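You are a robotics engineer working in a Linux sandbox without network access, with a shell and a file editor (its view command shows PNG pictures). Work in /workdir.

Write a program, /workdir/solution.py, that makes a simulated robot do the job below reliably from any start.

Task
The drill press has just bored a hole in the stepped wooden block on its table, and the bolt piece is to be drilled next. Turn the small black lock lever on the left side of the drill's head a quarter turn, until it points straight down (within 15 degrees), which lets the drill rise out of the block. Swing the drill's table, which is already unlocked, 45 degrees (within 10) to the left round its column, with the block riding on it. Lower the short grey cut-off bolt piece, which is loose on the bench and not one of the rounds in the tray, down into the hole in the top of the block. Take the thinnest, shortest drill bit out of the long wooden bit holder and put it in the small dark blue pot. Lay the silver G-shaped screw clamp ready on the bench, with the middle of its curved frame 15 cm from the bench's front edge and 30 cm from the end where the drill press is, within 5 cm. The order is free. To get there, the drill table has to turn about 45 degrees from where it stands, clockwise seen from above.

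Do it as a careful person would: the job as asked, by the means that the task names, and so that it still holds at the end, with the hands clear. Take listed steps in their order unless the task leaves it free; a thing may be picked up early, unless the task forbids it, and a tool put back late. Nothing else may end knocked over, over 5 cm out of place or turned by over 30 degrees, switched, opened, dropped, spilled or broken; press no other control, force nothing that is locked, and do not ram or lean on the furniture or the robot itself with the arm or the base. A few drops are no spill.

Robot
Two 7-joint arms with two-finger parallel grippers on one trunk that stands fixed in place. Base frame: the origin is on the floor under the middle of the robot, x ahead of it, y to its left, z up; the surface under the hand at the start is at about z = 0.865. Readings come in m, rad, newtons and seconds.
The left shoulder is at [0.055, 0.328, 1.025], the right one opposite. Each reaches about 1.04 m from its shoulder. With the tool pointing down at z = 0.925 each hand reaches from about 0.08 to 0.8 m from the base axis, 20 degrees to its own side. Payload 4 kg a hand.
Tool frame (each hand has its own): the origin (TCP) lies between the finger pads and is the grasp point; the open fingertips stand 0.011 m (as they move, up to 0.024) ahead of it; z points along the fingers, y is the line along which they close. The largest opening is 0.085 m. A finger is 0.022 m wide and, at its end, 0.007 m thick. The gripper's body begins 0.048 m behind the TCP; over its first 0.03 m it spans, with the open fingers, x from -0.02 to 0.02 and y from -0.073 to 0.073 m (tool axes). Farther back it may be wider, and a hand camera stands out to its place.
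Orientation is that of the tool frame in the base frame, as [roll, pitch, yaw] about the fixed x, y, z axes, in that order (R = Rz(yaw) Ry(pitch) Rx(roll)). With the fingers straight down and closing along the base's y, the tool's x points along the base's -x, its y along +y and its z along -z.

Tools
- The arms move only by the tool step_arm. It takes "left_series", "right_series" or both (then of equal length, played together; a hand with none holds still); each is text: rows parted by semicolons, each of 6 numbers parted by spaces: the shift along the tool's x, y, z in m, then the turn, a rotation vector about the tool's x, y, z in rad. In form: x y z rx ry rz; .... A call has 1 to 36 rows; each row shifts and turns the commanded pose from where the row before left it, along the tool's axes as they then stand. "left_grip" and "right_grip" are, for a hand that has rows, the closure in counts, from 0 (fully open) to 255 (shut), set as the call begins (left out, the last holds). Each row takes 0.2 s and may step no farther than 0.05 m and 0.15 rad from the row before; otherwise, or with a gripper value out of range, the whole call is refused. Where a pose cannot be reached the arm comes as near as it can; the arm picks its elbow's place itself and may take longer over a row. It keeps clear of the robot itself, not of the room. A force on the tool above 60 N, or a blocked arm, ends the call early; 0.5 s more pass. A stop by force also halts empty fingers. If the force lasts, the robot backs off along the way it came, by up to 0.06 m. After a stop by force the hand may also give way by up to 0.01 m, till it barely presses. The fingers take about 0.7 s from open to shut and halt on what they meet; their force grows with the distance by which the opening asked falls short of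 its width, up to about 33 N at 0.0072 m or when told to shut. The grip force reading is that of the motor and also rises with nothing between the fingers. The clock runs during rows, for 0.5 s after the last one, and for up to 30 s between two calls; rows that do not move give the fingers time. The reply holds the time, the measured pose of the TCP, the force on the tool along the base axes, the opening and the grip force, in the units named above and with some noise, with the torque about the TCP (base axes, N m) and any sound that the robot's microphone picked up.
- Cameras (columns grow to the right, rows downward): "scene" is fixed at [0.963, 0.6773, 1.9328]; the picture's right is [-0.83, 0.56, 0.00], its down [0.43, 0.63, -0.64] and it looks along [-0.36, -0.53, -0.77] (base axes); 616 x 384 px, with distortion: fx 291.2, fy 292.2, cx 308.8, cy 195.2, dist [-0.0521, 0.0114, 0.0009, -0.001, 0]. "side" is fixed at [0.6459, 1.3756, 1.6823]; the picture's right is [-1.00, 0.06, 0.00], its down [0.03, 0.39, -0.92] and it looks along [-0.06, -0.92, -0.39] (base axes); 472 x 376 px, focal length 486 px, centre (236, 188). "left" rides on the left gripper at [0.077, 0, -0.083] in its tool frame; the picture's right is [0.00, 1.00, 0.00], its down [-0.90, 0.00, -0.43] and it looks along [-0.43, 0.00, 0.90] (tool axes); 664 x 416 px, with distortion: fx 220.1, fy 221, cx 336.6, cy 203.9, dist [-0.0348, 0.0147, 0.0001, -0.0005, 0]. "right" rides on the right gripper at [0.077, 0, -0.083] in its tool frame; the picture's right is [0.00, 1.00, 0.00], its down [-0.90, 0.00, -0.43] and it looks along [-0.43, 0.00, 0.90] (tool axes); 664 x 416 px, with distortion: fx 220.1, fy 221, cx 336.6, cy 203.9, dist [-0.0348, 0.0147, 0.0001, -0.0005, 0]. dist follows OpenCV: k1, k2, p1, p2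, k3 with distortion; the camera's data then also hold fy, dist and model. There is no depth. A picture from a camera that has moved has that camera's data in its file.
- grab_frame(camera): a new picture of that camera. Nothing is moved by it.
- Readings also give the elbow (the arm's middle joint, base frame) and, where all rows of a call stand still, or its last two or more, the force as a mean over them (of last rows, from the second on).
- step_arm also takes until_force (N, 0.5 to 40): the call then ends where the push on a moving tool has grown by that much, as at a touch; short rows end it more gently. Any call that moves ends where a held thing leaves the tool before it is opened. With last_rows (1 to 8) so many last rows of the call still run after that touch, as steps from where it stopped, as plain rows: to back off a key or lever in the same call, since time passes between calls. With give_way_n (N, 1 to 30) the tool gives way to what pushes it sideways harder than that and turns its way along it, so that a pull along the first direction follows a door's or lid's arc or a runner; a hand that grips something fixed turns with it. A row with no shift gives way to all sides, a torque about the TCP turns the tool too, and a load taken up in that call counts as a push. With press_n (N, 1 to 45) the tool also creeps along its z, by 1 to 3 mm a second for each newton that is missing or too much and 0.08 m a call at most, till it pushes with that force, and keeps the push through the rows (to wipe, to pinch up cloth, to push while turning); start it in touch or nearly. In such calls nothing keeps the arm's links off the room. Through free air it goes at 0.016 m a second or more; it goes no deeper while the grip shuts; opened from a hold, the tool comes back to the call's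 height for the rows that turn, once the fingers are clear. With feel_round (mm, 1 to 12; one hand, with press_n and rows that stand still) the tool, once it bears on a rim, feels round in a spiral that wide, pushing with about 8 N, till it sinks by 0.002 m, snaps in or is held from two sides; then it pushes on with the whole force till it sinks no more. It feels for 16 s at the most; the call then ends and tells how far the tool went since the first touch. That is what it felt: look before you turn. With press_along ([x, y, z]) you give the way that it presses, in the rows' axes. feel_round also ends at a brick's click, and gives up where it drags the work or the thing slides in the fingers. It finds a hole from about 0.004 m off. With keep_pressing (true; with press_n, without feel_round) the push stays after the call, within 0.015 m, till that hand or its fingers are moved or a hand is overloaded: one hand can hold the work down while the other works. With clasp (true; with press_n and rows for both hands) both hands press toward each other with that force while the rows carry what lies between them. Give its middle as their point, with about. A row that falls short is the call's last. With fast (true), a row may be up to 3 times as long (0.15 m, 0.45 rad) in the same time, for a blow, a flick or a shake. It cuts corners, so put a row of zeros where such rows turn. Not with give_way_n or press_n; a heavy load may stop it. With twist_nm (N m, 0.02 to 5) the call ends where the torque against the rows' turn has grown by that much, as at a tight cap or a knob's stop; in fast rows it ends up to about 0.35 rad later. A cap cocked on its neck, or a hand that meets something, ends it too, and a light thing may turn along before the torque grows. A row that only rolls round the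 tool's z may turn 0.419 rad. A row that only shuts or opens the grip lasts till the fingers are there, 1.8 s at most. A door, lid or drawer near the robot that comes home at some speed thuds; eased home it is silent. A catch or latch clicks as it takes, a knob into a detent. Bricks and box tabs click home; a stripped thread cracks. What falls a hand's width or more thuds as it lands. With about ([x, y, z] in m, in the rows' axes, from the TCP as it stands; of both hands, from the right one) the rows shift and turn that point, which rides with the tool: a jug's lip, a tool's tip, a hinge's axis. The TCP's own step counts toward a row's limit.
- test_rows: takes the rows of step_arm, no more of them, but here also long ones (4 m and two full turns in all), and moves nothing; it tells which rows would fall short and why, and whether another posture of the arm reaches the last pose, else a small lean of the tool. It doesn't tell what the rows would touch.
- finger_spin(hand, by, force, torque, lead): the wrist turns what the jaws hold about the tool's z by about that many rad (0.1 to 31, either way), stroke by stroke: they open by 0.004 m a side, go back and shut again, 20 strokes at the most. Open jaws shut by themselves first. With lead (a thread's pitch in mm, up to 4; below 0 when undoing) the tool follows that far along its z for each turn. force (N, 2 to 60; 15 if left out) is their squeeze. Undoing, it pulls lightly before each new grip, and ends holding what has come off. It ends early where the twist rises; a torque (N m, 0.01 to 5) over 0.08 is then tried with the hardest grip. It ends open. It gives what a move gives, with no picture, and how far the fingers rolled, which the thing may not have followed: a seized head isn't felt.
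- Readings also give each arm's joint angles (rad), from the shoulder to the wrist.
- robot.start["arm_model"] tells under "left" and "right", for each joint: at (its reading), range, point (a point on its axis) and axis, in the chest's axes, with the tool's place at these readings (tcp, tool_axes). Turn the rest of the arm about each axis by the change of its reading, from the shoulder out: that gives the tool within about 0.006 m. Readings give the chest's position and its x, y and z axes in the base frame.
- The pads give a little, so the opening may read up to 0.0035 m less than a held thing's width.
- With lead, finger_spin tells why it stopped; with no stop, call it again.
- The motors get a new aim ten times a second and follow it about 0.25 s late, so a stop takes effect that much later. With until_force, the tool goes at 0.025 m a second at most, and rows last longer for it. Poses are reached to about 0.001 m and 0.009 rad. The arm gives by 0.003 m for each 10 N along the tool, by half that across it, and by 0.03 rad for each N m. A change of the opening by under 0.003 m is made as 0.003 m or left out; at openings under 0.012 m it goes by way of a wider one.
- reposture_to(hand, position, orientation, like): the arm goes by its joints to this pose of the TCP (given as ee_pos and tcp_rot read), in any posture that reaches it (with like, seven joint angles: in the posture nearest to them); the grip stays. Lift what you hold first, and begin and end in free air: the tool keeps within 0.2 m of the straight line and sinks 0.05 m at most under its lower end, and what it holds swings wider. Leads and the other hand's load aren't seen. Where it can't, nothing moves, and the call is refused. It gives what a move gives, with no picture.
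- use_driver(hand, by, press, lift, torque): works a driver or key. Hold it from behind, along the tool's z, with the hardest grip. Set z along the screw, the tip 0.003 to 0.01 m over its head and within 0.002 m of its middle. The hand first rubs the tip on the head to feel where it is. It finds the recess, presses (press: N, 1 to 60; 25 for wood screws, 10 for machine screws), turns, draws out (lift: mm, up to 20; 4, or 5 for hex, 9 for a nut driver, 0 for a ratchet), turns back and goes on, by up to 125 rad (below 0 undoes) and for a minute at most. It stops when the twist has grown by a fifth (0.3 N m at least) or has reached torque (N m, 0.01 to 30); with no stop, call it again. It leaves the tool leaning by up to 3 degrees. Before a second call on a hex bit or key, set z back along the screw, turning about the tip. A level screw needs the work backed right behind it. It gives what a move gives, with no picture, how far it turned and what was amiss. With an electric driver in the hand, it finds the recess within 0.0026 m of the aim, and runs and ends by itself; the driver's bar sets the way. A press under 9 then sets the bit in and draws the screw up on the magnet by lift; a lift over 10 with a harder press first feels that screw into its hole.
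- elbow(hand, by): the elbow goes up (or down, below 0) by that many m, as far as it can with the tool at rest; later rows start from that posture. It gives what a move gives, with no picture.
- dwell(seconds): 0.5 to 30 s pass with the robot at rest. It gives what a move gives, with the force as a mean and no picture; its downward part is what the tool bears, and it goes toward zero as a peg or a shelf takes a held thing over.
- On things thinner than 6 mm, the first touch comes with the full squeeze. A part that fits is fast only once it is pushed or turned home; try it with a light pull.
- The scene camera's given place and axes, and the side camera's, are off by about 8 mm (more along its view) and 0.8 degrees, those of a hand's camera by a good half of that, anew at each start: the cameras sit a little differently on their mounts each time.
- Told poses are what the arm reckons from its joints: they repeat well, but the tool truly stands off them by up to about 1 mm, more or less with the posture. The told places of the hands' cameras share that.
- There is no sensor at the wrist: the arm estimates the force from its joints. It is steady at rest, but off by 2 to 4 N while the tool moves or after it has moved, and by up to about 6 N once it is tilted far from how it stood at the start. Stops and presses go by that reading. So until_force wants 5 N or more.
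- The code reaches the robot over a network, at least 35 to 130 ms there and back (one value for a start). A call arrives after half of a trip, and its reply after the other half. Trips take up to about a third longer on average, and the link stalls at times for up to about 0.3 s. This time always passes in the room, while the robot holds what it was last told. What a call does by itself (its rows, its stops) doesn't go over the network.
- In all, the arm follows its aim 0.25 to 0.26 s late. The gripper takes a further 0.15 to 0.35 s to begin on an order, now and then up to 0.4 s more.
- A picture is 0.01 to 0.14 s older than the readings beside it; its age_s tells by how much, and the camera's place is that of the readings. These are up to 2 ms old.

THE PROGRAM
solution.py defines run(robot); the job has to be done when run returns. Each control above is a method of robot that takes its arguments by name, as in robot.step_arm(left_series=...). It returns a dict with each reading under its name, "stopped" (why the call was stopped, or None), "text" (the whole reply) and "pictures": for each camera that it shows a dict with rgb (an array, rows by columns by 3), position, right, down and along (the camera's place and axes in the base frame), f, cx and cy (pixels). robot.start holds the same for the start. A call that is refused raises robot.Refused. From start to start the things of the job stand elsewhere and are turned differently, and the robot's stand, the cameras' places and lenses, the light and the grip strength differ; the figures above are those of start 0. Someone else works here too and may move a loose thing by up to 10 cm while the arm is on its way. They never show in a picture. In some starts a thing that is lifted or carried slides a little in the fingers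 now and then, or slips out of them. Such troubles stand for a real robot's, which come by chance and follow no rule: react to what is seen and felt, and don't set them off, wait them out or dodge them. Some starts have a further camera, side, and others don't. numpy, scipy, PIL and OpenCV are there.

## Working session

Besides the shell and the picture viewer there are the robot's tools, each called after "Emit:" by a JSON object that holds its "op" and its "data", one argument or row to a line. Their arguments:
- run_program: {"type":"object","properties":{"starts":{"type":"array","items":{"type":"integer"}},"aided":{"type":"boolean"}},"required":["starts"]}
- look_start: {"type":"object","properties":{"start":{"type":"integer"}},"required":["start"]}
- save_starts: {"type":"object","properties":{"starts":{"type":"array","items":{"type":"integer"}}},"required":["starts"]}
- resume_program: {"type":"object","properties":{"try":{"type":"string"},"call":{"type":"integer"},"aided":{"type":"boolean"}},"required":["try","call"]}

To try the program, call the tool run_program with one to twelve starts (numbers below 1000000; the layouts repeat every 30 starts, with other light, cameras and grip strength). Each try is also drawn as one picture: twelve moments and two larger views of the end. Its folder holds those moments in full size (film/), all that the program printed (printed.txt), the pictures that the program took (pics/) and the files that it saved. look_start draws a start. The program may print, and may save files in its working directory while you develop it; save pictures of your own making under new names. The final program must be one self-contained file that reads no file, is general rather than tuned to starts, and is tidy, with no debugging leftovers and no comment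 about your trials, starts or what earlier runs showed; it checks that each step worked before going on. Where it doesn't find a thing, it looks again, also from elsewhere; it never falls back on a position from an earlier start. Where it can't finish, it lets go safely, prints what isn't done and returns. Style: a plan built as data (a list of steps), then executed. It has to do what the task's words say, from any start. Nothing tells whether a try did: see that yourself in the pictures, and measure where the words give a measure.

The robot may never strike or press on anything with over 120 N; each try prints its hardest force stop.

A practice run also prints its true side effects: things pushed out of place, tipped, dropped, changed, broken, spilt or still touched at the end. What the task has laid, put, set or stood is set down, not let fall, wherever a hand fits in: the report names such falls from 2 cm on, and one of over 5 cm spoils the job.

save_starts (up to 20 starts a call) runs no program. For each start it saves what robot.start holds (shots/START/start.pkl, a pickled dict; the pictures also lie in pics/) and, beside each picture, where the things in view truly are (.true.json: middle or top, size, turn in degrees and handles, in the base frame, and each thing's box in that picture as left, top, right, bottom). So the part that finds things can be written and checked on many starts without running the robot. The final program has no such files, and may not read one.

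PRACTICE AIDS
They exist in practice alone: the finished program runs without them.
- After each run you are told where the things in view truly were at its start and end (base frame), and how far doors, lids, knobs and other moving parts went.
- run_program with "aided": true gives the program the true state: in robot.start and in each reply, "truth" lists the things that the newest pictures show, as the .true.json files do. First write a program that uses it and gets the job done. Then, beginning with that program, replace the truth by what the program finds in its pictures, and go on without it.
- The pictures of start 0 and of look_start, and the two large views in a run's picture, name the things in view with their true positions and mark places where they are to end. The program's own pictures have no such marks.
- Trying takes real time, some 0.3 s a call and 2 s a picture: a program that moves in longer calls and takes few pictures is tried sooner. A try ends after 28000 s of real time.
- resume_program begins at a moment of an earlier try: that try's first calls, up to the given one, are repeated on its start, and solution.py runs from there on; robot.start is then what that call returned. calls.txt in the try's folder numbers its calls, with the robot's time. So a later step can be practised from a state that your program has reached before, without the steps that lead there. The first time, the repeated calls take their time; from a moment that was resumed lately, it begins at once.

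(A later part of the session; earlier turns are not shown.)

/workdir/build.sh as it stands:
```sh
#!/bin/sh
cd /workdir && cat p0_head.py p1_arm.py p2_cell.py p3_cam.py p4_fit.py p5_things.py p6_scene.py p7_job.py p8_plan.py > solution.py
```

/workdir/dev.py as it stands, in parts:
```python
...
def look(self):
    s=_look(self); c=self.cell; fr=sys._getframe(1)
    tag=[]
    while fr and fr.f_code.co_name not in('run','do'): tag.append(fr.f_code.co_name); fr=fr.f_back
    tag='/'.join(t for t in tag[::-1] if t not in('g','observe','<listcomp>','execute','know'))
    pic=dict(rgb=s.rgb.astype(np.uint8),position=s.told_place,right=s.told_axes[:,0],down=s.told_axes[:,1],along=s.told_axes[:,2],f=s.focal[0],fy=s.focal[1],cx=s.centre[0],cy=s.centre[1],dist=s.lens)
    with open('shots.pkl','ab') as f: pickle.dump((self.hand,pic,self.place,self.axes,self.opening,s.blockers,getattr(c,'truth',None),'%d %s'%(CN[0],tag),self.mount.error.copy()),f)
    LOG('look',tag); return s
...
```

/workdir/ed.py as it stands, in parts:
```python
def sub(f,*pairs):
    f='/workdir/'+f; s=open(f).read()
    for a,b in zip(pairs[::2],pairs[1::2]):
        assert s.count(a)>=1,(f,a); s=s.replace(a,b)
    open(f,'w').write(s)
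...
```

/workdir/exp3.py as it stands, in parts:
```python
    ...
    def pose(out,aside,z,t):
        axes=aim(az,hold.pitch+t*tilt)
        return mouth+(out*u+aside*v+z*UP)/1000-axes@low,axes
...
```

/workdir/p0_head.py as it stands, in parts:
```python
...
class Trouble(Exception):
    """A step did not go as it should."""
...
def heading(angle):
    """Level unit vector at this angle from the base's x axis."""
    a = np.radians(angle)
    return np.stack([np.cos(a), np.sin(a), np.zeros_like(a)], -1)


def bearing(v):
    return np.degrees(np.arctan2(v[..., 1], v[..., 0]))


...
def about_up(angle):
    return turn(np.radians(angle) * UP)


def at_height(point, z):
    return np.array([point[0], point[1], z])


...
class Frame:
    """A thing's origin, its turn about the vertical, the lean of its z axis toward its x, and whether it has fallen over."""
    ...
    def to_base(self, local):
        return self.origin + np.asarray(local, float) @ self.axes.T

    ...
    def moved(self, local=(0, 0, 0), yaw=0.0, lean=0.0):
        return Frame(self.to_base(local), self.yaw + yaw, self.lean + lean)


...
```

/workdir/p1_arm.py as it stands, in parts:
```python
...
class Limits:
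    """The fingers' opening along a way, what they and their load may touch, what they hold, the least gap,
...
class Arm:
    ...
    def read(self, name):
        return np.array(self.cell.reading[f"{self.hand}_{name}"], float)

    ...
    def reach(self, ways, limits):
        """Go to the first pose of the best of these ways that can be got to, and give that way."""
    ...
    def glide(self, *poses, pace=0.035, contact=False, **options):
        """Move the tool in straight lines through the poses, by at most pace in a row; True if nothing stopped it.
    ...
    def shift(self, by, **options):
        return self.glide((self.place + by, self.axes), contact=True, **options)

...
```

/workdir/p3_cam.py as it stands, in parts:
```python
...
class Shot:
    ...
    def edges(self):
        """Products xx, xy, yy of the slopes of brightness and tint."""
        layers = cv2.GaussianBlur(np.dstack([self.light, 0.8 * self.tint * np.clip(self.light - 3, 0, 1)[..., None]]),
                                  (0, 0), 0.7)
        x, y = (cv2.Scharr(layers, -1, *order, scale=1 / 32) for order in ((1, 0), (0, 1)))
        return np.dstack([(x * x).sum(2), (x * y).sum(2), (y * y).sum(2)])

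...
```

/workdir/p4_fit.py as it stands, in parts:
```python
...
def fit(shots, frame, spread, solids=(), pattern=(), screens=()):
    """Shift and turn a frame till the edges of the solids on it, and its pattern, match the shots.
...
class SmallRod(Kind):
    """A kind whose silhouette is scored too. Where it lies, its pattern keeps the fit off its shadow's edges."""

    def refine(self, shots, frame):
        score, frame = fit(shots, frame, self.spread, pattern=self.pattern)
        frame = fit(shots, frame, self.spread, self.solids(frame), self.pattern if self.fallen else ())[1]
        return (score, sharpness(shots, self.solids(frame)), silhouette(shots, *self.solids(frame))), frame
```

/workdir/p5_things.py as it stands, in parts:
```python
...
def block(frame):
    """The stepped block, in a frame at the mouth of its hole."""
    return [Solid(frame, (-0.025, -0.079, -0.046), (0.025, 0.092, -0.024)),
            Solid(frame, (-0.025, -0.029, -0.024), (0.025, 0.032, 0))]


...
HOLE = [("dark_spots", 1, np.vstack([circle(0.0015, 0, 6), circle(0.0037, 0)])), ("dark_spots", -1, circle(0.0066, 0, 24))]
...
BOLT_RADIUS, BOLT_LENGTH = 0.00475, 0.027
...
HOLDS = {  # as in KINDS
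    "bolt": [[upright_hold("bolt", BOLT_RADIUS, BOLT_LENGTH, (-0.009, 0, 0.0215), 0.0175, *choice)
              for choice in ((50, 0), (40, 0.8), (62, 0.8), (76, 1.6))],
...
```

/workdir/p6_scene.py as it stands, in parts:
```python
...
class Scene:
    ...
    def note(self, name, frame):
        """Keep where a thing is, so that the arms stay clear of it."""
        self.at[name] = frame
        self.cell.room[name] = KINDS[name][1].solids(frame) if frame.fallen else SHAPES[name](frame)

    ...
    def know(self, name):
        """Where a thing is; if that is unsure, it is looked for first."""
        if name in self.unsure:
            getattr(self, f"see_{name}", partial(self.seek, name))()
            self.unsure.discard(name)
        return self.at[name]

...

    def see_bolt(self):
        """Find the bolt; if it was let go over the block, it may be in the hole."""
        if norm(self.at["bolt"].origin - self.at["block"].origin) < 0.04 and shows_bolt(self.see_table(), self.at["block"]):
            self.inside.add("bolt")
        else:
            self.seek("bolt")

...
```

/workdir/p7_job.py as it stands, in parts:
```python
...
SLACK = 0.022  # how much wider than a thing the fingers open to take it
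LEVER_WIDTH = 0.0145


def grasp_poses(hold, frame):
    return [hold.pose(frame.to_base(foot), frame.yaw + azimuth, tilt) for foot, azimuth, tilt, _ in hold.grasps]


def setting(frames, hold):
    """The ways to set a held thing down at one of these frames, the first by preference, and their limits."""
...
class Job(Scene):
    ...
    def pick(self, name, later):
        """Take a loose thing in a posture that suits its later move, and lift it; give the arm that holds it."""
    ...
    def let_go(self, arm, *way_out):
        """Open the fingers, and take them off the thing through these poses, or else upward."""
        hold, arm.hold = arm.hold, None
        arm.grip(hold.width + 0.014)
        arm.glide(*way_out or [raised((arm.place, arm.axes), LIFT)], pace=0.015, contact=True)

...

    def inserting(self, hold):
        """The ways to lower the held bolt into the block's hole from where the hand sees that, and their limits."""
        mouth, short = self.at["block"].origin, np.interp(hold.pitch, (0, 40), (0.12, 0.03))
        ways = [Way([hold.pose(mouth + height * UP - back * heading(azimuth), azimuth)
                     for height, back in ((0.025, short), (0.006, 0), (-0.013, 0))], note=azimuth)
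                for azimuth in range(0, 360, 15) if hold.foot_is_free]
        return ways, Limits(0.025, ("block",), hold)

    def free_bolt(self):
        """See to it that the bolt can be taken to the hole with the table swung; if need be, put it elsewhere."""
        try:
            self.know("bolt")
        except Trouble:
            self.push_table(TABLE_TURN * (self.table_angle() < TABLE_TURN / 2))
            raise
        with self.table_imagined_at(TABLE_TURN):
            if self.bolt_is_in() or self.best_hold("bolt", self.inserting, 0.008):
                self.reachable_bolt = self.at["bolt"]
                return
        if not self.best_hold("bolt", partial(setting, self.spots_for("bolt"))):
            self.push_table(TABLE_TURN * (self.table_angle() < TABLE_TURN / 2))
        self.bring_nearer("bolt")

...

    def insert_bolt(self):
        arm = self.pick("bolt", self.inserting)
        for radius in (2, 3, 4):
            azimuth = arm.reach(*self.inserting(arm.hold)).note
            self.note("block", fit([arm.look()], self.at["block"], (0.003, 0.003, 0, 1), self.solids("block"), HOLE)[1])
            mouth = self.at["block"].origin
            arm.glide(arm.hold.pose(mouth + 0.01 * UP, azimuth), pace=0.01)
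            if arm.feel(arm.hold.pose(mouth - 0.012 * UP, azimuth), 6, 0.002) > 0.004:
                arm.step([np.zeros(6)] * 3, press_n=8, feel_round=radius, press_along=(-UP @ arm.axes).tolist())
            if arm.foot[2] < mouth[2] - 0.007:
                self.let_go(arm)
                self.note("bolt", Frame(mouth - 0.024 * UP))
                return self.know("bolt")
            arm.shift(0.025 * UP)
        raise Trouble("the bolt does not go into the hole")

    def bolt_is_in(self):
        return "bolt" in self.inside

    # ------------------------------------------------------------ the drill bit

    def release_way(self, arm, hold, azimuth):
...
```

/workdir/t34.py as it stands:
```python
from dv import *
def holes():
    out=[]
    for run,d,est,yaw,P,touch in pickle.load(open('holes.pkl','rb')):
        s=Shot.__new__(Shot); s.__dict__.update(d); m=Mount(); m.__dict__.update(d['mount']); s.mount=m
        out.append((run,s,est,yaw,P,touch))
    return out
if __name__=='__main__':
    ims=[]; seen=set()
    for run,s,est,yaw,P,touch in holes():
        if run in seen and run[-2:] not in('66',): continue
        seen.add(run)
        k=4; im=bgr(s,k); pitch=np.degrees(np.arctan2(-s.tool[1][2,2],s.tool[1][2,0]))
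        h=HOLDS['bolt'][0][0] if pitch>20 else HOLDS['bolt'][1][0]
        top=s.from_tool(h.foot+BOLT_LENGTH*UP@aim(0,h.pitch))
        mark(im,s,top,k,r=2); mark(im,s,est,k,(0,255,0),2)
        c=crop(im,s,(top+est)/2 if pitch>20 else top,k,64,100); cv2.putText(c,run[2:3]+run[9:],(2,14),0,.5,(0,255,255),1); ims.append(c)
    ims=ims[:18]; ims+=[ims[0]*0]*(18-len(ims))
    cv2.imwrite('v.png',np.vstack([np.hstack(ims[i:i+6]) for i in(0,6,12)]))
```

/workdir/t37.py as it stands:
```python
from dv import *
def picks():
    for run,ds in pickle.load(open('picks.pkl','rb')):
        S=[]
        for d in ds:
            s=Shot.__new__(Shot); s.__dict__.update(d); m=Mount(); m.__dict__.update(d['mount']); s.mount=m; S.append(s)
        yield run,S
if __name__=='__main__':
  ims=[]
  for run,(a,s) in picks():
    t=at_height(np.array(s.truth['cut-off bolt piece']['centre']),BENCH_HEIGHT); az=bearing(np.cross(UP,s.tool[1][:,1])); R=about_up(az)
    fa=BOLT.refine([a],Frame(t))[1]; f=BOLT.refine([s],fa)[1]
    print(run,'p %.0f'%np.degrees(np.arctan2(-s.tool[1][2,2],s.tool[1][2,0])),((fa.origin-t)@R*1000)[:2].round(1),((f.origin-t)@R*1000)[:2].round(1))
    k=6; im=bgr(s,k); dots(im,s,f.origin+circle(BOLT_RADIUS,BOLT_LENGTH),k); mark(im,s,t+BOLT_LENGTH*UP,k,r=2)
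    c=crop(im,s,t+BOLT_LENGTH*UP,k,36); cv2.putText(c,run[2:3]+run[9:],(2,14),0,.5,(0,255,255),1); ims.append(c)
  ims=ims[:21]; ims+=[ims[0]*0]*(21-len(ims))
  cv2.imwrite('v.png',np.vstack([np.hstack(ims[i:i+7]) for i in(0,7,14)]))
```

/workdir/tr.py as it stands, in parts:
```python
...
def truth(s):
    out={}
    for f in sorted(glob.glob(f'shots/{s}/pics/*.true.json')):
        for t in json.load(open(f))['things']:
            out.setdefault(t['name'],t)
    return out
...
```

View /workdir/v.png

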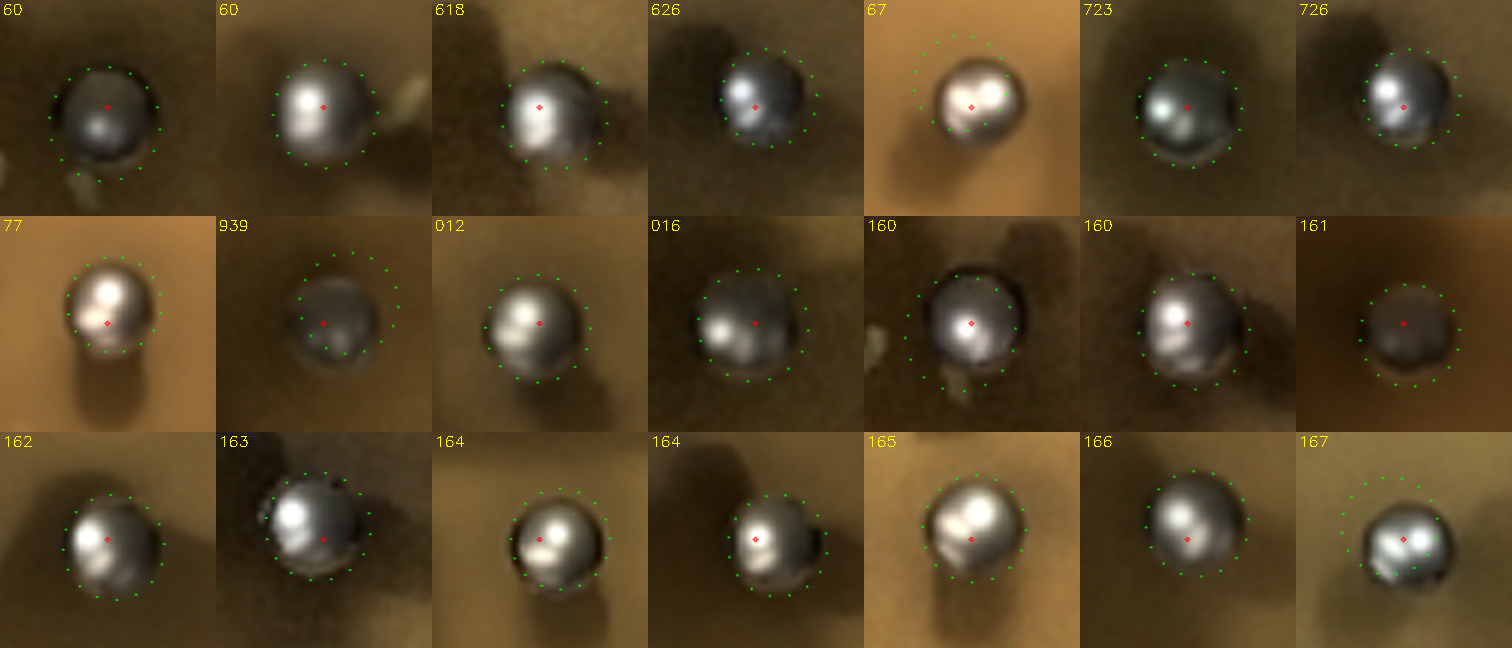

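```bash
cd /workdir && cat > e1.py <<'E'
from ed import sub
sub('p4_fit.py','''    """A kind whose silhouette is scored too. Where it lies, its pattern keeps the fit off its shadow's edges."""''','''    """A kind whose silhouette is scored too, and whose pattern keeps the fit off its shadow's edges."""''',
'self.pattern if self.fallen else ())[1]','self.pattern)[1]')
sub('p5_things.py','(-0.009, 0, 0.0215), 0.0175, *choice)','(-0.0082, 0, 0.0221), 0.0168, *choice)')
s=open('p7_job.py').read()
a=s.index('    def inserting(self, hold):'); b=s.index('    def free_bolt(self):')
s=s[:a]+'''    def hooking(self, hold, azimuth):
        """The poses of HOOKING for a hand with this hold and azimuth."""
        lean = Frame(self.at["block"].origin, azimuth + 180 * (hold.pitch > 30))
        side = np.round(heading(lean.yaw) @ heading(azimuth))
        by_edge = replace(hold, foot=hold.foot + side * BOLT_RADIUS * heading(0) @ aim(0, hold.pitch))
        return [by_edge.pose(lean.to_base(np.array(edge) / 1000), azimuth, side * tilt) for *edge, tilt in HOOKING]

    def inserting(self, hold):
        """The ways to lower the held bolt into the block's hole from where the hand sees that, and their limits."""
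        ways = []
        for azimuth in range(0, 360, 15) if hold.foot_is_free else ():
            view = self.at["block"].origin + 0.052 * UP - 0.038 * heading(azimuth), aim(azimuth, 50)
            above, *_, deepest = self.hooking(hold, azimuth)
            ways.append(Way([view, above, deepest], note=azimuth))
        return ways, Limits(0.025, ("block",), hold)

'''+s[b:]
a=s.index('    def insert_bolt(self):'); b=s.index('    def bolt_is_in(self):')
s=s[:a]+'''    def insert_bolt(self):
        mouth = self.know("table") and self.at["block"].origin
        arm = self.pick("bolt", self.inserting)
        for _ in range(3):
            azimuth = arm.reach(*self.inserting(arm.hold)).note
            self.see_hole(arm.look())
            poses = self.hooking(arm.hold, azimuth)
            arm.glide(poses[0], pace=0.01)
            arm.glide(*poses[1:5], pace=0.001, contact=True)
            arm.glide(*poses[5:], pace=0.004, contact=True, until_force=9)
            if arm.foot[2] < mouth[2] - 0.007:
                arm.shift(at_height(mouth - arm.foot, 0), pace=0.002, until_force=12)
                self.note("block", replace(self.at["block"], origin=at_height(arm.foot, mouth[2])))
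                self.note("bolt", self.at["block"].moved((0, 0, -0.024)))
                self.let_go(arm)
                return self.know("bolt")
            self.note("block", replace(self.at["block"], origin=at_height(arm.foot, mouth[2])))
            arm.shift(0.015 * UP, pace=0.005)
        raise Trouble("the bolt does not go into the hole")

'''+s[b:]
s=s.replace('''LEVER_WIDTH = 0.0145
''','''LEVER_WIDTH = 0.0145

# The bolt fits its hole more closely than the arm can aim. So it is dipped in leaning, swept from side to side, and
# stood up while it draws the light block along by the hole's far wall. Each row tells where the lowest edge of its
# foot is from the hole's middle (toward the lean, aside and up, in mm), and the lean in degrees.
HOOKING = ((2, 0, 4, 22), (2, 0, -2.5, 22), (3, 1.5, -3, 22), (4.5, -1.5, -3.3, 22), (6, 0, -3.5, 22),
           (9.5, 0, -4.2, 12), (12, 0, -5, 2), (12, 0, -6.5, -4), (12, 0, -11.5, 0))
''').replace('''        mouth = self.know("table") and self.at["block"].origin
        arm = self.pick("bolt", self.inserting)
''','''        arm, mouth = self.pick("bolt", self.inserting), self.at["block"].origin
''')
open('p7_job.py','w').write(s)
sub('p6_scene.py','''    def see_bolt(self):''','''    def see_hole(self, shot):
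        """Measure the block's place by its hole, in a close picture from above."""
        frame = fit([shot], self.at["block"], (0.006, 0.006, 0, 2), block(self.at["block"]), HOLE)[1]
        self.note("block", fit([shot], frame, (0.001, 0.001, 0, 0), pattern=HOLE)[1])

    def see_bolt(self):''')
E
python3 e1.py && python3 t37.py | awk '{printf "%s | ", $0} NR%2==0{print ""}'; cat > t38.py <<'E'
from t34 import *
rng=np.random.default_rng(1)
for run,s,est,yaw,P,touch in holes():
    pitch=np.degrees(np.arctan2(-s.tool[1][2,2],s.tool[1][2,0]))
    if pitch<20: continue
    T=s.truth['holding block bore']; t=at_height(np.array(T['top']),1.033); az=bearing(np.cross(UP,s.tool[1][:,1])); R=about_up(az); o=[]
    for d in(0,0.006,0.01):
        f=Frame(t+d*heading(rng.uniform(0,360)),T['yaw']+90+d*300)
        sc,f=fit([s],f,(0.006,0.006,0,2),block(f),HOLE); a=((f.origin-t)@R*1000)[:2].round(1)
        sc2,f=fit([s],f,(0.001,0.001,0,0),pattern=HOLE); o.append('%.2f %s %.2f %s'%(sc,a,sc2,((f.origin-t)@R*1000)[:2].round(1)))
    print(run[2:3]+run[9:],' | '.join(o))
E
python3 t38.py
```

```text
016_start0 p 50 [-1.2  0.6] [-1.4  1.1] | 016_start0 p 50 [-0.5  0.4] [ 0.  -0.5] | 
016_start18 p 50 [-1.  -0.2] [-0.6 -1.5] | 016_start26 p 50 [ 0.9 -0. ] [ 1.  -0.9] | 
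016_start7 p 50 [ 0.7 -1.2] [ 0.6 -0.2] | 017_start23 p 50 [0.2 0.8] [-0.5 -0.4] | 
017_start26 p 50 [ 0.7 -0.2] [ 0.9 -0.9] | 017_start7 p 50 [1.4 0.1] [ 1.9 -0.7] | 
019_start39 p 50 [-0.3 -1.2] [ 0.6 -1.1] | 020_start12 p 50 [-0.6  1.4] [-0.4  0.1] | 
020_start16 p 50 [-0.7  0.9] [-0.1  0.8] | 021_start60 p 50 [-0.5  0.3] [-0.8  0.8] | 
021_start60 p 50 [-0.6 -0.2] [-0.3 -0.6] | 021_start61 p 50 [-3.2  0.1] [-0.7 -0.4] | 
021_start62 p 50 [-1. -0.] [-0.7 -0.3] | 021_start63 p 50 [1.4 1.2] [0.9 2.3] | 
021_start64 p 50 [-0.5 -1.1] [-0.  -1.6] | 021_start64 p 50 [-0.  -1.7] [-0.6 -2.1] | 
021_start65 p 50 [ 0.2 -0.6] [ 1.1 -0.4] | 021_start66 p 50 [ 1.9 -0.6] [ 1.5 -0.9] | 
021_start67 p 50 [-0.7 -0.8] [-0.3 -1. ] | 021_start68 p 50 [-0.5  0.2] [-0.4 -0.7] | 
00 0.71 [-0.8  1. ] 0.76 [-0.8  1. ] | 0.70 [-0.8  1. ] 0.76 [-0.8  1. ] | 0.70 [-0.8  1. ] 0.76 [-0.8  1. ]
00 0.74 [-0.4  0.4] 0.82 [-0.4  0.4] | 0.74 [-0.4  0.3] 0.82 [-0.4  0.4] | 0.75 [-0.4  0.4] 0.82 [-0.4  0.4]
51 0.63 [-2.1  0.7] 0.66 [-2.2  0.7] | 0.64 [-2.1  0.6] 0.66 [-2.1  0.6] | 0.61 [-2.2  0.7] 0.66 [-2.1  0.7]
53 0.67 [-1.2  1.1] 0.74 [-1.2  1.2] | 0.66 [-1.2  1. ] 0.74 [-1.2  1.2] | 0.67 [-1.2  1.1] 0.74 [-1.2  1.2]
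54 0.70 [-3.3  0.9] 0.77 [-3.3  1.1] | 0.69 [-3.3  0.9] 0.77 [-3.3  1.1] | 0.71 [-3.1  1. ] 0.78 [-3.1  1. ]
60 0.67 [-0.6  1.6] 0.71 [-0.8  1.6] | 0.67 [-0.3  1.6] 0.71 [-0.8  1.5] | 0.68 [-0.8  1.6] 0.71 [-0.8  1.6]
60 0.39 [-1.2  1.4] 0.33 [ 0.9 -1.6] | 0.38 [-1.1  1.4] 0.33 [1.4 0.3] | 0.37 [-0.1  1.3] 0.32 [0.2 1.3]
618 0.67 [-0.6 -0.8] 0.72 [-0. -1.] | 0.66 [-0.6 -0.8] 0.72 [-0. -1.] | 0.67 [-0.6 -0.8] 0.72 [ 0. -1.]
618 0.38 [-1.8 -1.2] 0.29 [-1.9 -1.2] | 0.38 [-1.8 -1.2] 0.29 [-2.  -1.2] | 0.39 [-1.8 -1.2] 0.29 [-2.  -1.2]
626 0.66 [0.8 0.2] 0.70 [ 1.1 -0.1] | 0.66 [0.8 0.3] 0.70 [ 1.1 -0.1] | 0.66 [0.8 0.3] 0.70 [ 1.1 -0.1]
626 0.38 [-1.4 -0.8] 0.30 [-1.5 -0.8] | 0.40 [-1.5 -0.8] 0.30 [-1.5 -0.8] | 0.41 [-1.5 -0.8] 0.30 [-1.5 -0.8]
67 0.68 [0.8 1.3] 0.72 [0.8 1.3] | 0.66 [0.6 1.2] 0.71 [1.  1.2] | 0.67 [0.6 1.3] 0.71 [0.6 1.3]
67 0.37 [-0.4  1.4] 0.28 [0.7 1.6] | 0.38 [-0.4  1.4] 0.27 [0.7 1.6] | 0.37 [-0.3  1.4] 0.27 [0.7 1.6]
726 0.62 [0.3 0.9] 0.63 [0.4 0.9] | 0.60 [0.3 0.9] 0.63 [0.4 0.9] | 0.61 [0.4 0.9] 0.63 [0.4 0.9]
726 0.40 [-0.6 -0.3] 0.35 [-2.3 -2.5] | 0.39 [-0.7 -0.8] 0.35 [-2.3 -2.5] | 0.36 [-1.9 -1. ] 0.34 [-2.  -2.1]
77 0.66 [0.9 1.1] 0.70 [0.9 1. ] | 0.64 [0.9 1.1] 0.70 [0.9 1.1] | 0.64 [1.  1.1] 0.70 [0.9 1.1]
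77 0.37 [-0.3  1.2] 0.31 [3.1 1.2] | 0.35 [-0.2  1.2] 0.31 [3.1 1.2] | 0.36 [1.7 1.2] 0.31 [ 3.1 -0.7]
160 0.72 [0.2 0.4] 0.79 [0.2 0.4] | 0.72 [0.2 0.4] 0.79 [0.2 0.4] | 0.71 [0.2 0.4] 0.79 [0.2 0.4]
161 0.65 [-1.5  1.3] 0.68 [-1.5  1.3] | 0.64 [-1.5  1.2] 0.68 [-1.5  1.3] | 0.63 [-1.5  1.2] 0.68 [-1.5  1.3]
162 0.74 [-1.1  0.1] 0.80 [-1.1  0.1] | 0.74 [-1.2  0. ] 0.80 [-1.1 -0. ] | 0.73 [-1.2  0. ] 0.81 [-0.8  0. ]
163 0.68 [0.6 1.5] 0.73 [0.5 1.5] | 0.67 [0.5 1.5] 0.73 [0.5 1.5] | 0.65 [0.5 1.5] 0.73 [0.5 1.5]
166 0.59 [ 1.9 -1.2] 0.63 [ 1.9 -1.2] | 0.58 [ 1.7 -1.2] 0.63 [ 1.7 -1.6] | 0.61 [ 1.9 -1.2] 0.63 [ 1.9 -1.3]
166 0.30 [ 1.2 -1.2] 0.22 [ 1.2 -1.2] | 0.31 [ 1.2 -1.2] 0.22 [ 1.3 -1.2] | 0.31 [ 1.3 -1.2] 0.22 [ 1.3 -1.2]
167 0.70 [-0.8 -0.3] 0.74 [-0.8 -0.2] | 0.70 [-0.8 -0.2] 0.74 [-0.8 -0.2] | 0.69 [-1.2 -0.3] 0.75 [-0.9 -0.3]
168 0.63 [-1.8  0.5] 0.66 [-1.8  0.5] | 0.64 [-1.8  0.5] 0.66 [-1.8  0.5] | 0.58 [-1.6  0.7] 0.65 [-1.6  0.7]
```

```bash
cd /workdir && ls && wc -l p*.py && cat build.sh driver.py && cat drops.json
```

```text
__pycache__
build.sh
dev.py
driver.py
drops.json
dv.py
e1.py
ed.py
exp1.py
exp2.py
exp3.py
fake.py
holes.pkl
kin.py
mont.py
old
p0_head.py
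p1_arm.py
p2_cell.py
p3_cam.py
p4_fit.py
p5_things.py
p6_scene.py
p7_job.py
p8_plan.py
picks.pkl
pics
rep.py
runs
sh.py
shots
solution.py
start0
t1.py
t10.py
t11.py
t12.py
t13.py
t14.py
t15.py
t16.py
t17.py
t18.py
t19.py
t2.py
t20.py
t21.py
t22.py
t23.py
t24.py
t25.py
t26.py
t27.py
t28.py
t28b.py
t29.py
t3.py
t30.py
t31.py
t32.py
t33.py
t34.py
t35.py
t36.py
t37.py
t38.py
t4.py
t5.py
t6.py
t7.py
t8.py
t9.py
tr.py
v
v.png
zoom.py
   200 p0_head.py
   431 p1_arm.py
    72 p2_cell.py
   204 p3_cam.py
   182 p4_fit.py
   187 p5_things.py
   292 p6_scene.py
   338 p7_job.py
    48 p8_plan.py
  1954 total
#!/bin/sh
cd /workdir && cat p0_head.py p1_arm.py p2_cell.py p3_cam.py p4_fit.py p5_things.py p6_scene.py p7_job.py p8_plan.py > solution.py
import sys,os; sys.path.insert(0,'/workdir')
import dev
def run(robot):
    dev.TRACK[0]=False
    dev.run(robot)
[]
```

```bash
cd /workdir && cat p7*.py
```

```text
# ---------------------------------------------------------------- the job

TABLE_TURN = 45.0
CLAMP_GOAL = (0.15, 0.30, 0.0)
CLAMP_MIDDLE = np.array([0.012, 0.0, 0.0])
APPROACH, LIFT = 0.07, 0.045
POTTING = Limits(0.017, ("pot", "bench", "clutter"))
SLACK = 0.022  # how much wider than a thing the fingers open to take it
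LEVER_WIDTH = 0.0145

# The bolt fits its hole more closely than the arm can aim. So it is dipped in leaning, swept from side to side, and
# stood up while it draws the light block along by the hole's far wall. Each row tells where the lowest edge of its
# foot is from the hole's middle (toward the lean, aside and up, in mm), and the lean in degrees.
HOOKING = ((2, 0, 4, 22), (2, 0, -2.5, 22), (3, 1.5, -3, 22), (4.5, -1.5, -3.3, 22), (6, 0, -3.5, 22),
           (9.5, 0, -4.2, 12), (12, 0, -5, 2), (12, 0, -6.5, -4), (12, 0, -11.5, 0))


def grasp_poses(hold, frame):
    return [hold.pose(frame.to_base(foot), frame.yaw + azimuth, tilt) for foot, azimuth, tilt, _ in hold.grasps]


def setting(frames, hold):
    """The ways to set a held thing down at one of these frames, the first by preference, and their limits."""
    ways = [Way([raised(pose, LIFT), pose], 0.3 * k, frame) for k, frame in enumerate(frames) for pose in grasp_poses(hold, frame)]
    return ways, Limits(hold.width, (hold.name, "bench", "clutter", "holder"), hold)


class Job(Scene):
    """The steps of the job, and what tells that each of them is done."""

    def __init__(self, robot):
        super().__init__(robot)
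        self.reachable_bolt = None

    # ------------------------------------------------------------ taking and setting down

    def taking(self, hold, margin=0.004, onward=()):
        """The ways to take a thing from where it is, and their limits."""
        frame = self.at[hold.name]
        ways = [Way([backed(pose, APPROACH), pose, raised(pose, LIFT)], hold.cost + hold.grasps[k][3], k)
                for k, pose in enumerate(grasp_poses(hold, frame))]
        under = [name for name, solid in self.ledges() if solid.distance(frame.origin) < 0.002]
        return ways, Limits(hold.width + SLACK, (hold.name, "bench", "clutter", *under), margin=margin, onward=onward)

    def best_hold(self, name, later, margin=0.004):
        """The arm and the hold that suit best both the taking of a thing and its later move, or None."""
        return self.cell.cheapest({hold: [self.taking(hold, margin), later(hold)] for hold in HOLDS[name][self.at[name].fallen]})

    def pick(self, name, later):
        """Take a loose thing in a posture that suits its later move, and lift it; give the arm that holds it."""
        self.know(name)
        arm, hold = self.best_hold(name, later) or (None, None)
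        if not arm:
            self.unsure.add(name)
            raise NoWay(f"neither arm finds a clear way to the {name}")
        self.cell.use(arm).grip(hold.width + SLACK)
        onward = [pose for _, way, _ in arm.rank(*later(hold))[:1] for pose in (arm.detours(way.poses[0])[3], *way.poses)]
        way = arm.reach(*self.taking(hold, onward=onward))
        if not self.is_still_there(name, arm):
            raise Trouble(f"the {name} is no longer where it was seen")
        if name not in self.before:
            self.note_taking(name)
        there = arm.feel(grasp_poses(hold, self.at[name])[way.note], 9) < 0.004 and self.is_still_there(name, arm)
        seen_foot = (self.at[name].to_base(hold.grasps[way.note][0]) - arm.place) @ arm.axes
        self.unsure.add(name)
        if not (there and 0.6 * hold.width < arm.grip(0) + 0.001 < 1.2 * hold.width + 0.002):
            arm.grip(hold.width + SLACK)
            arm.glide(way.poses[0], pace=0.015, contact=True)
            raise Trouble(f"the {name} did not come between the fingers")
        del self.cell.room[name]
        self.note_taking(name)
        arm.hold = replace(hold, foot=np.array([seen_foot[0], hold.foot[1], seen_foot[2]]))
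        arm.shift(LIFT * UP, pace=0.006)
        return arm

    def let_go(self, arm, *way_out):
        """Open the fingers, and take them off the thing through these poses, or else upward."""
        hold, arm.hold = arm.hold, None
        arm.grip(hold.width + 0.014)
        arm.glide(*way_out or [raised((arm.place, arm.axes), LIFT)], pace=0.015, contact=True)

    def set_down(self, arm, frames):
        """Set what an arm holds down at one of these frames."""
        name = arm.hold.name
        way = arm.reach(*setting(frames, arm.hold))
        if arm.feel(raised(way.poses[1], 0.006), 9) < 0.003:
            arm.feel(raised(way.poses[1], -0.001), 9, 0.001)
        self.note(name, way.note)
        self.let_go(arm)

    def spots_for(self, name):
        """Bare places for a thing, in easy reach before the drill."""
        drill = self.at["drill"]
        near = drill.origin + (0.6 if name == "bit" else 0.33) * heading(drill.yaw + (125 if name == "bit" else 150))
        spots = [replace(self.at[name], origin=spot) for spot in self.bare_spots(near)[:4]]
        if not spots:
            raise Trouble(f"there is no bare spot for the {name}")
        return spots

    def bring_nearer(self, name):
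        spots = self.spots_for(name)
        self.set_down(self.pick(name, partial(setting, spots)), spots)

    def recover(self):
        """After trouble: set down what a hand still holds, and note where a thing has slipped out."""
        for arm in self.cell.arms.values():
            name = arm.hold and arm.hold.name
            with suppress(Trouble):
                if name and not arm.has_slipped:
                    self.set_down(arm, [self.at[name]] if name == "clamp" else self.spots_for(name))
            with suppress(Trouble):
                if arm.hold and not arm.has_slipped:
                    arm.feel(raised((arm.place, arm.axes), BENCH_HEIGHT - arm.foot[2]), 9)
            if arm.hold:
                self.note(name, Frame(self.ground_under(arm.foot), self.at[name].yaw, fallen=name != "clamp"))
                self.let_go(arm)

    def clear_hands(self):
        for arm in self.cell.arms.values():
            self.cell.park(arm)

    def hands_are_clear(self):
        return len(self.cell.parked) == len(HANDS)

    # ------------------------------------------------------------ the lock lever

    def lever_pose(self, angle, fingers, side):
        """The pose, with the fingers along this line, that holds the lever's handle at this angle below level."""
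        along = self.at["head"].moved(yaw=180, lean=90 + angle)
        closing = side * unit(np.cross(along.axes[:, 2], fingers))
        return backed((along.to_base((0, 0, 0.046)), np.stack([np.cross(closing, fingers), closing, fingers], 1)), 0.012)

    def turning(self):
        """The ways to take the lever by its handle and turn it down, and their limits."""
        ways = []
        for slant, pitch, side in product((0, 12, 24, 36), (0, 12, -12), (1, -1)):
            grasp = aim(self.at["head"].yaw - 90 + slant, pitch)[:, 2], side
            poses = [self.lever_pose(angle, *grasp) for angle in np.linspace(self.lever_angle, 95, 5)]
            ways.append(Way([backed(poses[0], 0.06), *poses, backed(poses[-1], 0.05)], (slant + abs(pitch)) / 25, grasp))
        return ways, Limits(LEVER_WIDTH + SLACK, ("lever",))

    def turn_lever(self):
        head = self.know("head")
        if self.lever_is_down():
            return
        arm = self.cell.choose(self.turning())
        arm.grip(LEVER_WIDTH + SLACK)
        way = arm.reach(*self.turning())
        self.unsure.add("head")
        lag = np.zeros(3)
        held = arm.feel(way.poses[1], 12) < 0.004 and abs(arm.grip(0) - LEVER_WIDTH) < 0.005
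        for _ in range(4 * held):
            x, _, z = head.to_local(arm.place + 0.012 * arm.axes[:, 2])
            self.lever_angle = np.degrees(np.arctan2(-z, -x))
            if self.lever_angle > 85:
                break
            poses = [self.lever_pose(angle, *way.note) for angle in np.linspace(self.lever_angle, 95, 8)[1:]]
            lag = lag + poses[-1][0] - arm.place if arm.glide(*poses, pace=0.012, contact=True) else np.zeros(3)
        arm.shift(-lag)
        arm.grip(LEVER_WIDTH + SLACK)
        self.note_head(head.moved(COLUMN_FROM_LEVER))
        arm.shift(-0.06 * arm.axes[:, 2])
        self.know("head")

    def lever_is_down(self):
        return "head" not in self.unsure and self.lever_angle >= 82 and self.drill_is_up

    # ------------------------------------------------------------ the table

    def pushing(self, goal):
        """The ways to push the table's edge round to this angle with shut fingers, and their limits."""
        start, drill = self.table_angle(), self.at["drill"]
        side, ways = (-1 if goal > start else 1), []
        for slant, follow, pitch in product((15, 0, 30, -15), (0.8, 0.4), (35, 50)):
            poses = []
            for angle in np.linspace(start + 5 * side, goal, 8):
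                axes = aim(drill.yaw - start - side * slant - follow * (angle - start), pitch)
                poses.append(backed((drill.moved(yaw=-angle).to_base((-0.198, 0.094 * side, 0.116)), axes), 0.016))
            ways.append(Way([backed(poses[0], APPROACH), *poses], abs(slant - 15) / 30 + (0.8 - follow), side))
        return ways, Limits(0, ("table",))

    def push_table(self, goal):
        self.know("table")
        if abs(self.table_angle() - goal) < 4:
            return
        arm = self.cell.choose(self.pushing(goal))
        arm.grip(0)
        way = arm.reach(*self.pushing(goal))
        self.unsure.add("table")
        if arm.feel(way.poses[1], 12) < 0.004:
            arm.glide(*way.poses[2:], pace=0.005, until_force=40, contact=True)
            nearest = np.argmin([norm(place - arm.place) for place, _ in way.poses[1:]])
            self.note_table(np.linspace(self.table_angle(), goal, len(way.poses) - 1)[nearest])
            arm.shift(0.012 * way.note * self.at["table"].axes[:, 1])
        arm.shift(-APPROACH * arm.axes[:, 2])
        self.know("table")

    def swing_table(self):
        self.push_table(TABLE_TURN)

    def table_is_swung(self):
        return "table" in self.at.keys() - self.unsure and abs(self.table_angle() - TABLE_TURN) < 5

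    # ------------------------------------------------------------ the bolt piece

    def hooking(self, hold, azimuth):
        """The poses of HOOKING for a hand with this hold and azimuth."""
        lean = Frame(self.at["block"].origin, azimuth + 180 * (hold.pitch > 30))
        side = np.round(heading(lean.yaw) @ heading(azimuth))
        by_edge = replace(hold, foot=hold.foot + side * BOLT_RADIUS * heading(0) @ aim(0, hold.pitch))
        return [by_edge.pose(lean.to_base(np.array(edge) / 1000), azimuth, side * tilt) for *edge, tilt in HOOKING]

    def inserting(self, hold):
        """The ways to lower the held bolt into the block's hole from where the hand sees that, and their limits."""
        ways = []
        for azimuth in range(0, 360, 15) if hold.foot_is_free else ():
            view = self.at["block"].origin + 0.052 * UP - 0.038 * heading(azimuth), aim(azimuth, 50)
            above, *_, deepest = self.hooking(hold, azimuth)
            ways.append(Way([view, above, deepest], note=azimuth))
        return ways, Limits(0.025, ("block",), hold)

    def free_bolt(self):
        """See to it that the bolt can be taken to the hole with the table swung; if need be, put it elsewhere."""
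        try:
            self.know("bolt")
        except Trouble:
            self.push_table(TABLE_TURN * (self.table_angle() < TABLE_TURN / 2))
            raise
        with self.table_imagined_at(TABLE_TURN):
            if self.bolt_is_in() or self.best_hold("bolt", self.inserting, 0.008):
                self.reachable_bolt = self.at["bolt"]
                return
        if not self.best_hold("bolt", partial(setting, self.spots_for("bolt"))):
            self.push_table(TABLE_TURN * (self.table_angle() < TABLE_TURN / 2))
        self.bring_nearer("bolt")

    def bolt_is_free(self):
        return self.bolt_is_in() or "bolt" in self.at.keys() - self.unsure and self.at["bolt"] is self.reachable_bolt

    def insert_bolt(self):
        arm, mouth = self.pick("bolt", self.inserting), self.at["block"].origin
        for _ in range(3):
            azimuth = arm.reach(*self.inserting(arm.hold)).note
            self.see_hole(arm.look())
            poses = self.hooking(arm.hold, azimuth)
            arm.glide(poses[0], pace=0.01)
            arm.glide(*poses[1:5], pace=0.001, contact=True)
            arm.glide(*poses[5:], pace=0.004, contact=True, until_force=9)
            if arm.foot[2] < mouth[2] - 0.007:
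                arm.shift(at_height(mouth - arm.foot, 0), pace=0.002, until_force=12)
                self.note("block", replace(self.at["block"], origin=at_height(arm.foot, mouth[2])))
                self.note("bolt", self.at["block"].moved((0, 0, -0.024)))
                self.let_go(arm)
                return self.know("bolt")
            self.note("block", replace(self.at["block"], origin=at_height(arm.foot, mouth[2])))
            arm.shift(0.015 * UP, pace=0.005)
        raise Trouble("the bolt does not go into the hole")

    def bolt_is_in(self):
        return "bolt" in self.inside

    # ------------------------------------------------------------ the drill bit

    def release_way(self, arm, hold, azimuth):
        """The way, with about this azimuth, that brings the held bit deepest into the pot and leaves the hand room."""
        pot, balls = self.at["pot"].origin, hand_balls(POTTING.opening)
        fingers = corners((-0.011, 0.011), (-0.016, 0.016), (0.024, -0.02))
        solids = self.solids("holder", "wall", "clutter", "clamp")

        def judge(changes):
            """Costs of turning the hand and of shifting the bit's foot from the pot's middle, and the hand's poses."""
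            axes = turn(changes[:, :3]) @ aim(azimuth, hold.pitch)
            foot, shank = changes[:, 3:] + POT_HEIGHT / 2 * UP, axes @ (UP @ aim(0, hold.pitch))
            place, depth = pot + foot - axes @ hold.foot, np.maximum(POT_HEIGHT - foot[:, 2:], 0)
            aside = np.maximum(norm(foot[:, :2]), norm((foot + depth * shank / shank[:, 2:])[:, :2]))
            centres, tips = (place[:, None] + local @ np.swapaxes(axes, 1, 2) for local in (balls[:, :3], fingers))
            gap = np.min([solid.distance(centres) - balls[:, 3] for solid in solids], (0, 2))
            slack = arm.chain.slack(place + (depth + 0.005) * UP, axes)
            height = foot[:, 2] - POT_FLOOR
            faults = np.c_[0.0055 - gap, aside - 0.017, 0.004 - slack, 0.007 - height, (0.82 - shank[:, 2]) / 10,
                           pot[2] + POT_HEIGHT + 0.003 - tips[..., 2].min(1)]
            own = np.interp(height, (0, 0.012, 0.034, 0.1), (0, 0.5, 7, 100)) + 40 * aside + norm(changes[:, :3])
            room = 60 * np.maximum(0.025 - gap, 0) + 40 * np.maximum(0.025 - slack, 0)
            return own + 5000 * np.maximum(faults, 0).sum(1), room, place, axes, depth

        best = climb(lambda changes: -sum(judge(changes)[:2]), (0.2, 0.2, 0.1, 0.008, 0.008, 0.015), 22, 200)[0]
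        cost, _, place, axes, depth = (part[0] for part in judge(best[None]))
        above = place + (depth + 0.005) * UP, axes
        return Way([backed(raised(above, 0.025), 0.02), above, (place, axes)], cost)

    def potting(self, hold):
        """The ways to lower the held bit into the pot, and their limits."""
        arm = min(self.cell.arms.values(), key=lambda arm: norm(arm.shoulder - self.at["bit"].origin))
        azimuth = bearing(self.at["pot"].origin - arm.shoulder)
        ways = [self.release_way(arm, hold, azimuth + aside) for aside in (-45, -22, 0, 22, 45) if hold.foot_is_free]
        return ways, replace(POTTING, hold=hold)

    def move_bit(self):
        self.know("pot")
        fallen = self.know("bit").fallen
        if self.bit_is_in():
            return
        if fallen and not self.best_hold("bit", self.potting):
            self.bring_nearer("bit")
        arm, doubted = self.pick("bit", self.potting), None
        for _ in range(4):
            pot = self.know("pot")
            before, above, inside = arm.reach(*self.potting(arm.hold)).poses
            arm.glide(above, pace=0.015)
            seen_twice = doubted and norm(pot.origin - doubted.origin) < 0.005
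            if arm.feel(inside, 6) < 0.012 and (seen_twice or is_over_pot(arm.look(), pot)):
                self.let_go(arm, above, before)
                self.note("bit", Frame(pot.origin, fallen=True))
                return self.know("bit")
            arm.glide(above, before, pace=0.01, contact=True)
            self.unsure.add("pot")
            doubted = pot
        raise Trouble("the bit does not go into the pot")

    def bit_is_in(self):
        return "bit" in self.inside

    # ------------------------------------------------------------ the clamp

    def clamp_goals(self):
        goal = self.at["bench"].to_base(CLAMP_GOAL)
        return [Frame(goal, self.at["clamp"].yaw + aside).moved(-CLAMP_MIDDLE) for aside in (0, 15, -15, 35, -35, 60, -60)]

    def lay_clamp(self):
        self.know("clamp")
        if not self.clamp_is_laid():
            self.set_down(self.pick("clamp", partial(setting, self.clamp_goals())), self.clamp_goals())
            self.know("clamp")

    def clamp_is_laid(self):
        return "clamp" in self.at.keys() - self.unsure and norm(self.at["clamp"].origin - self.clamp_goals()[0].origin) < 0.02
```

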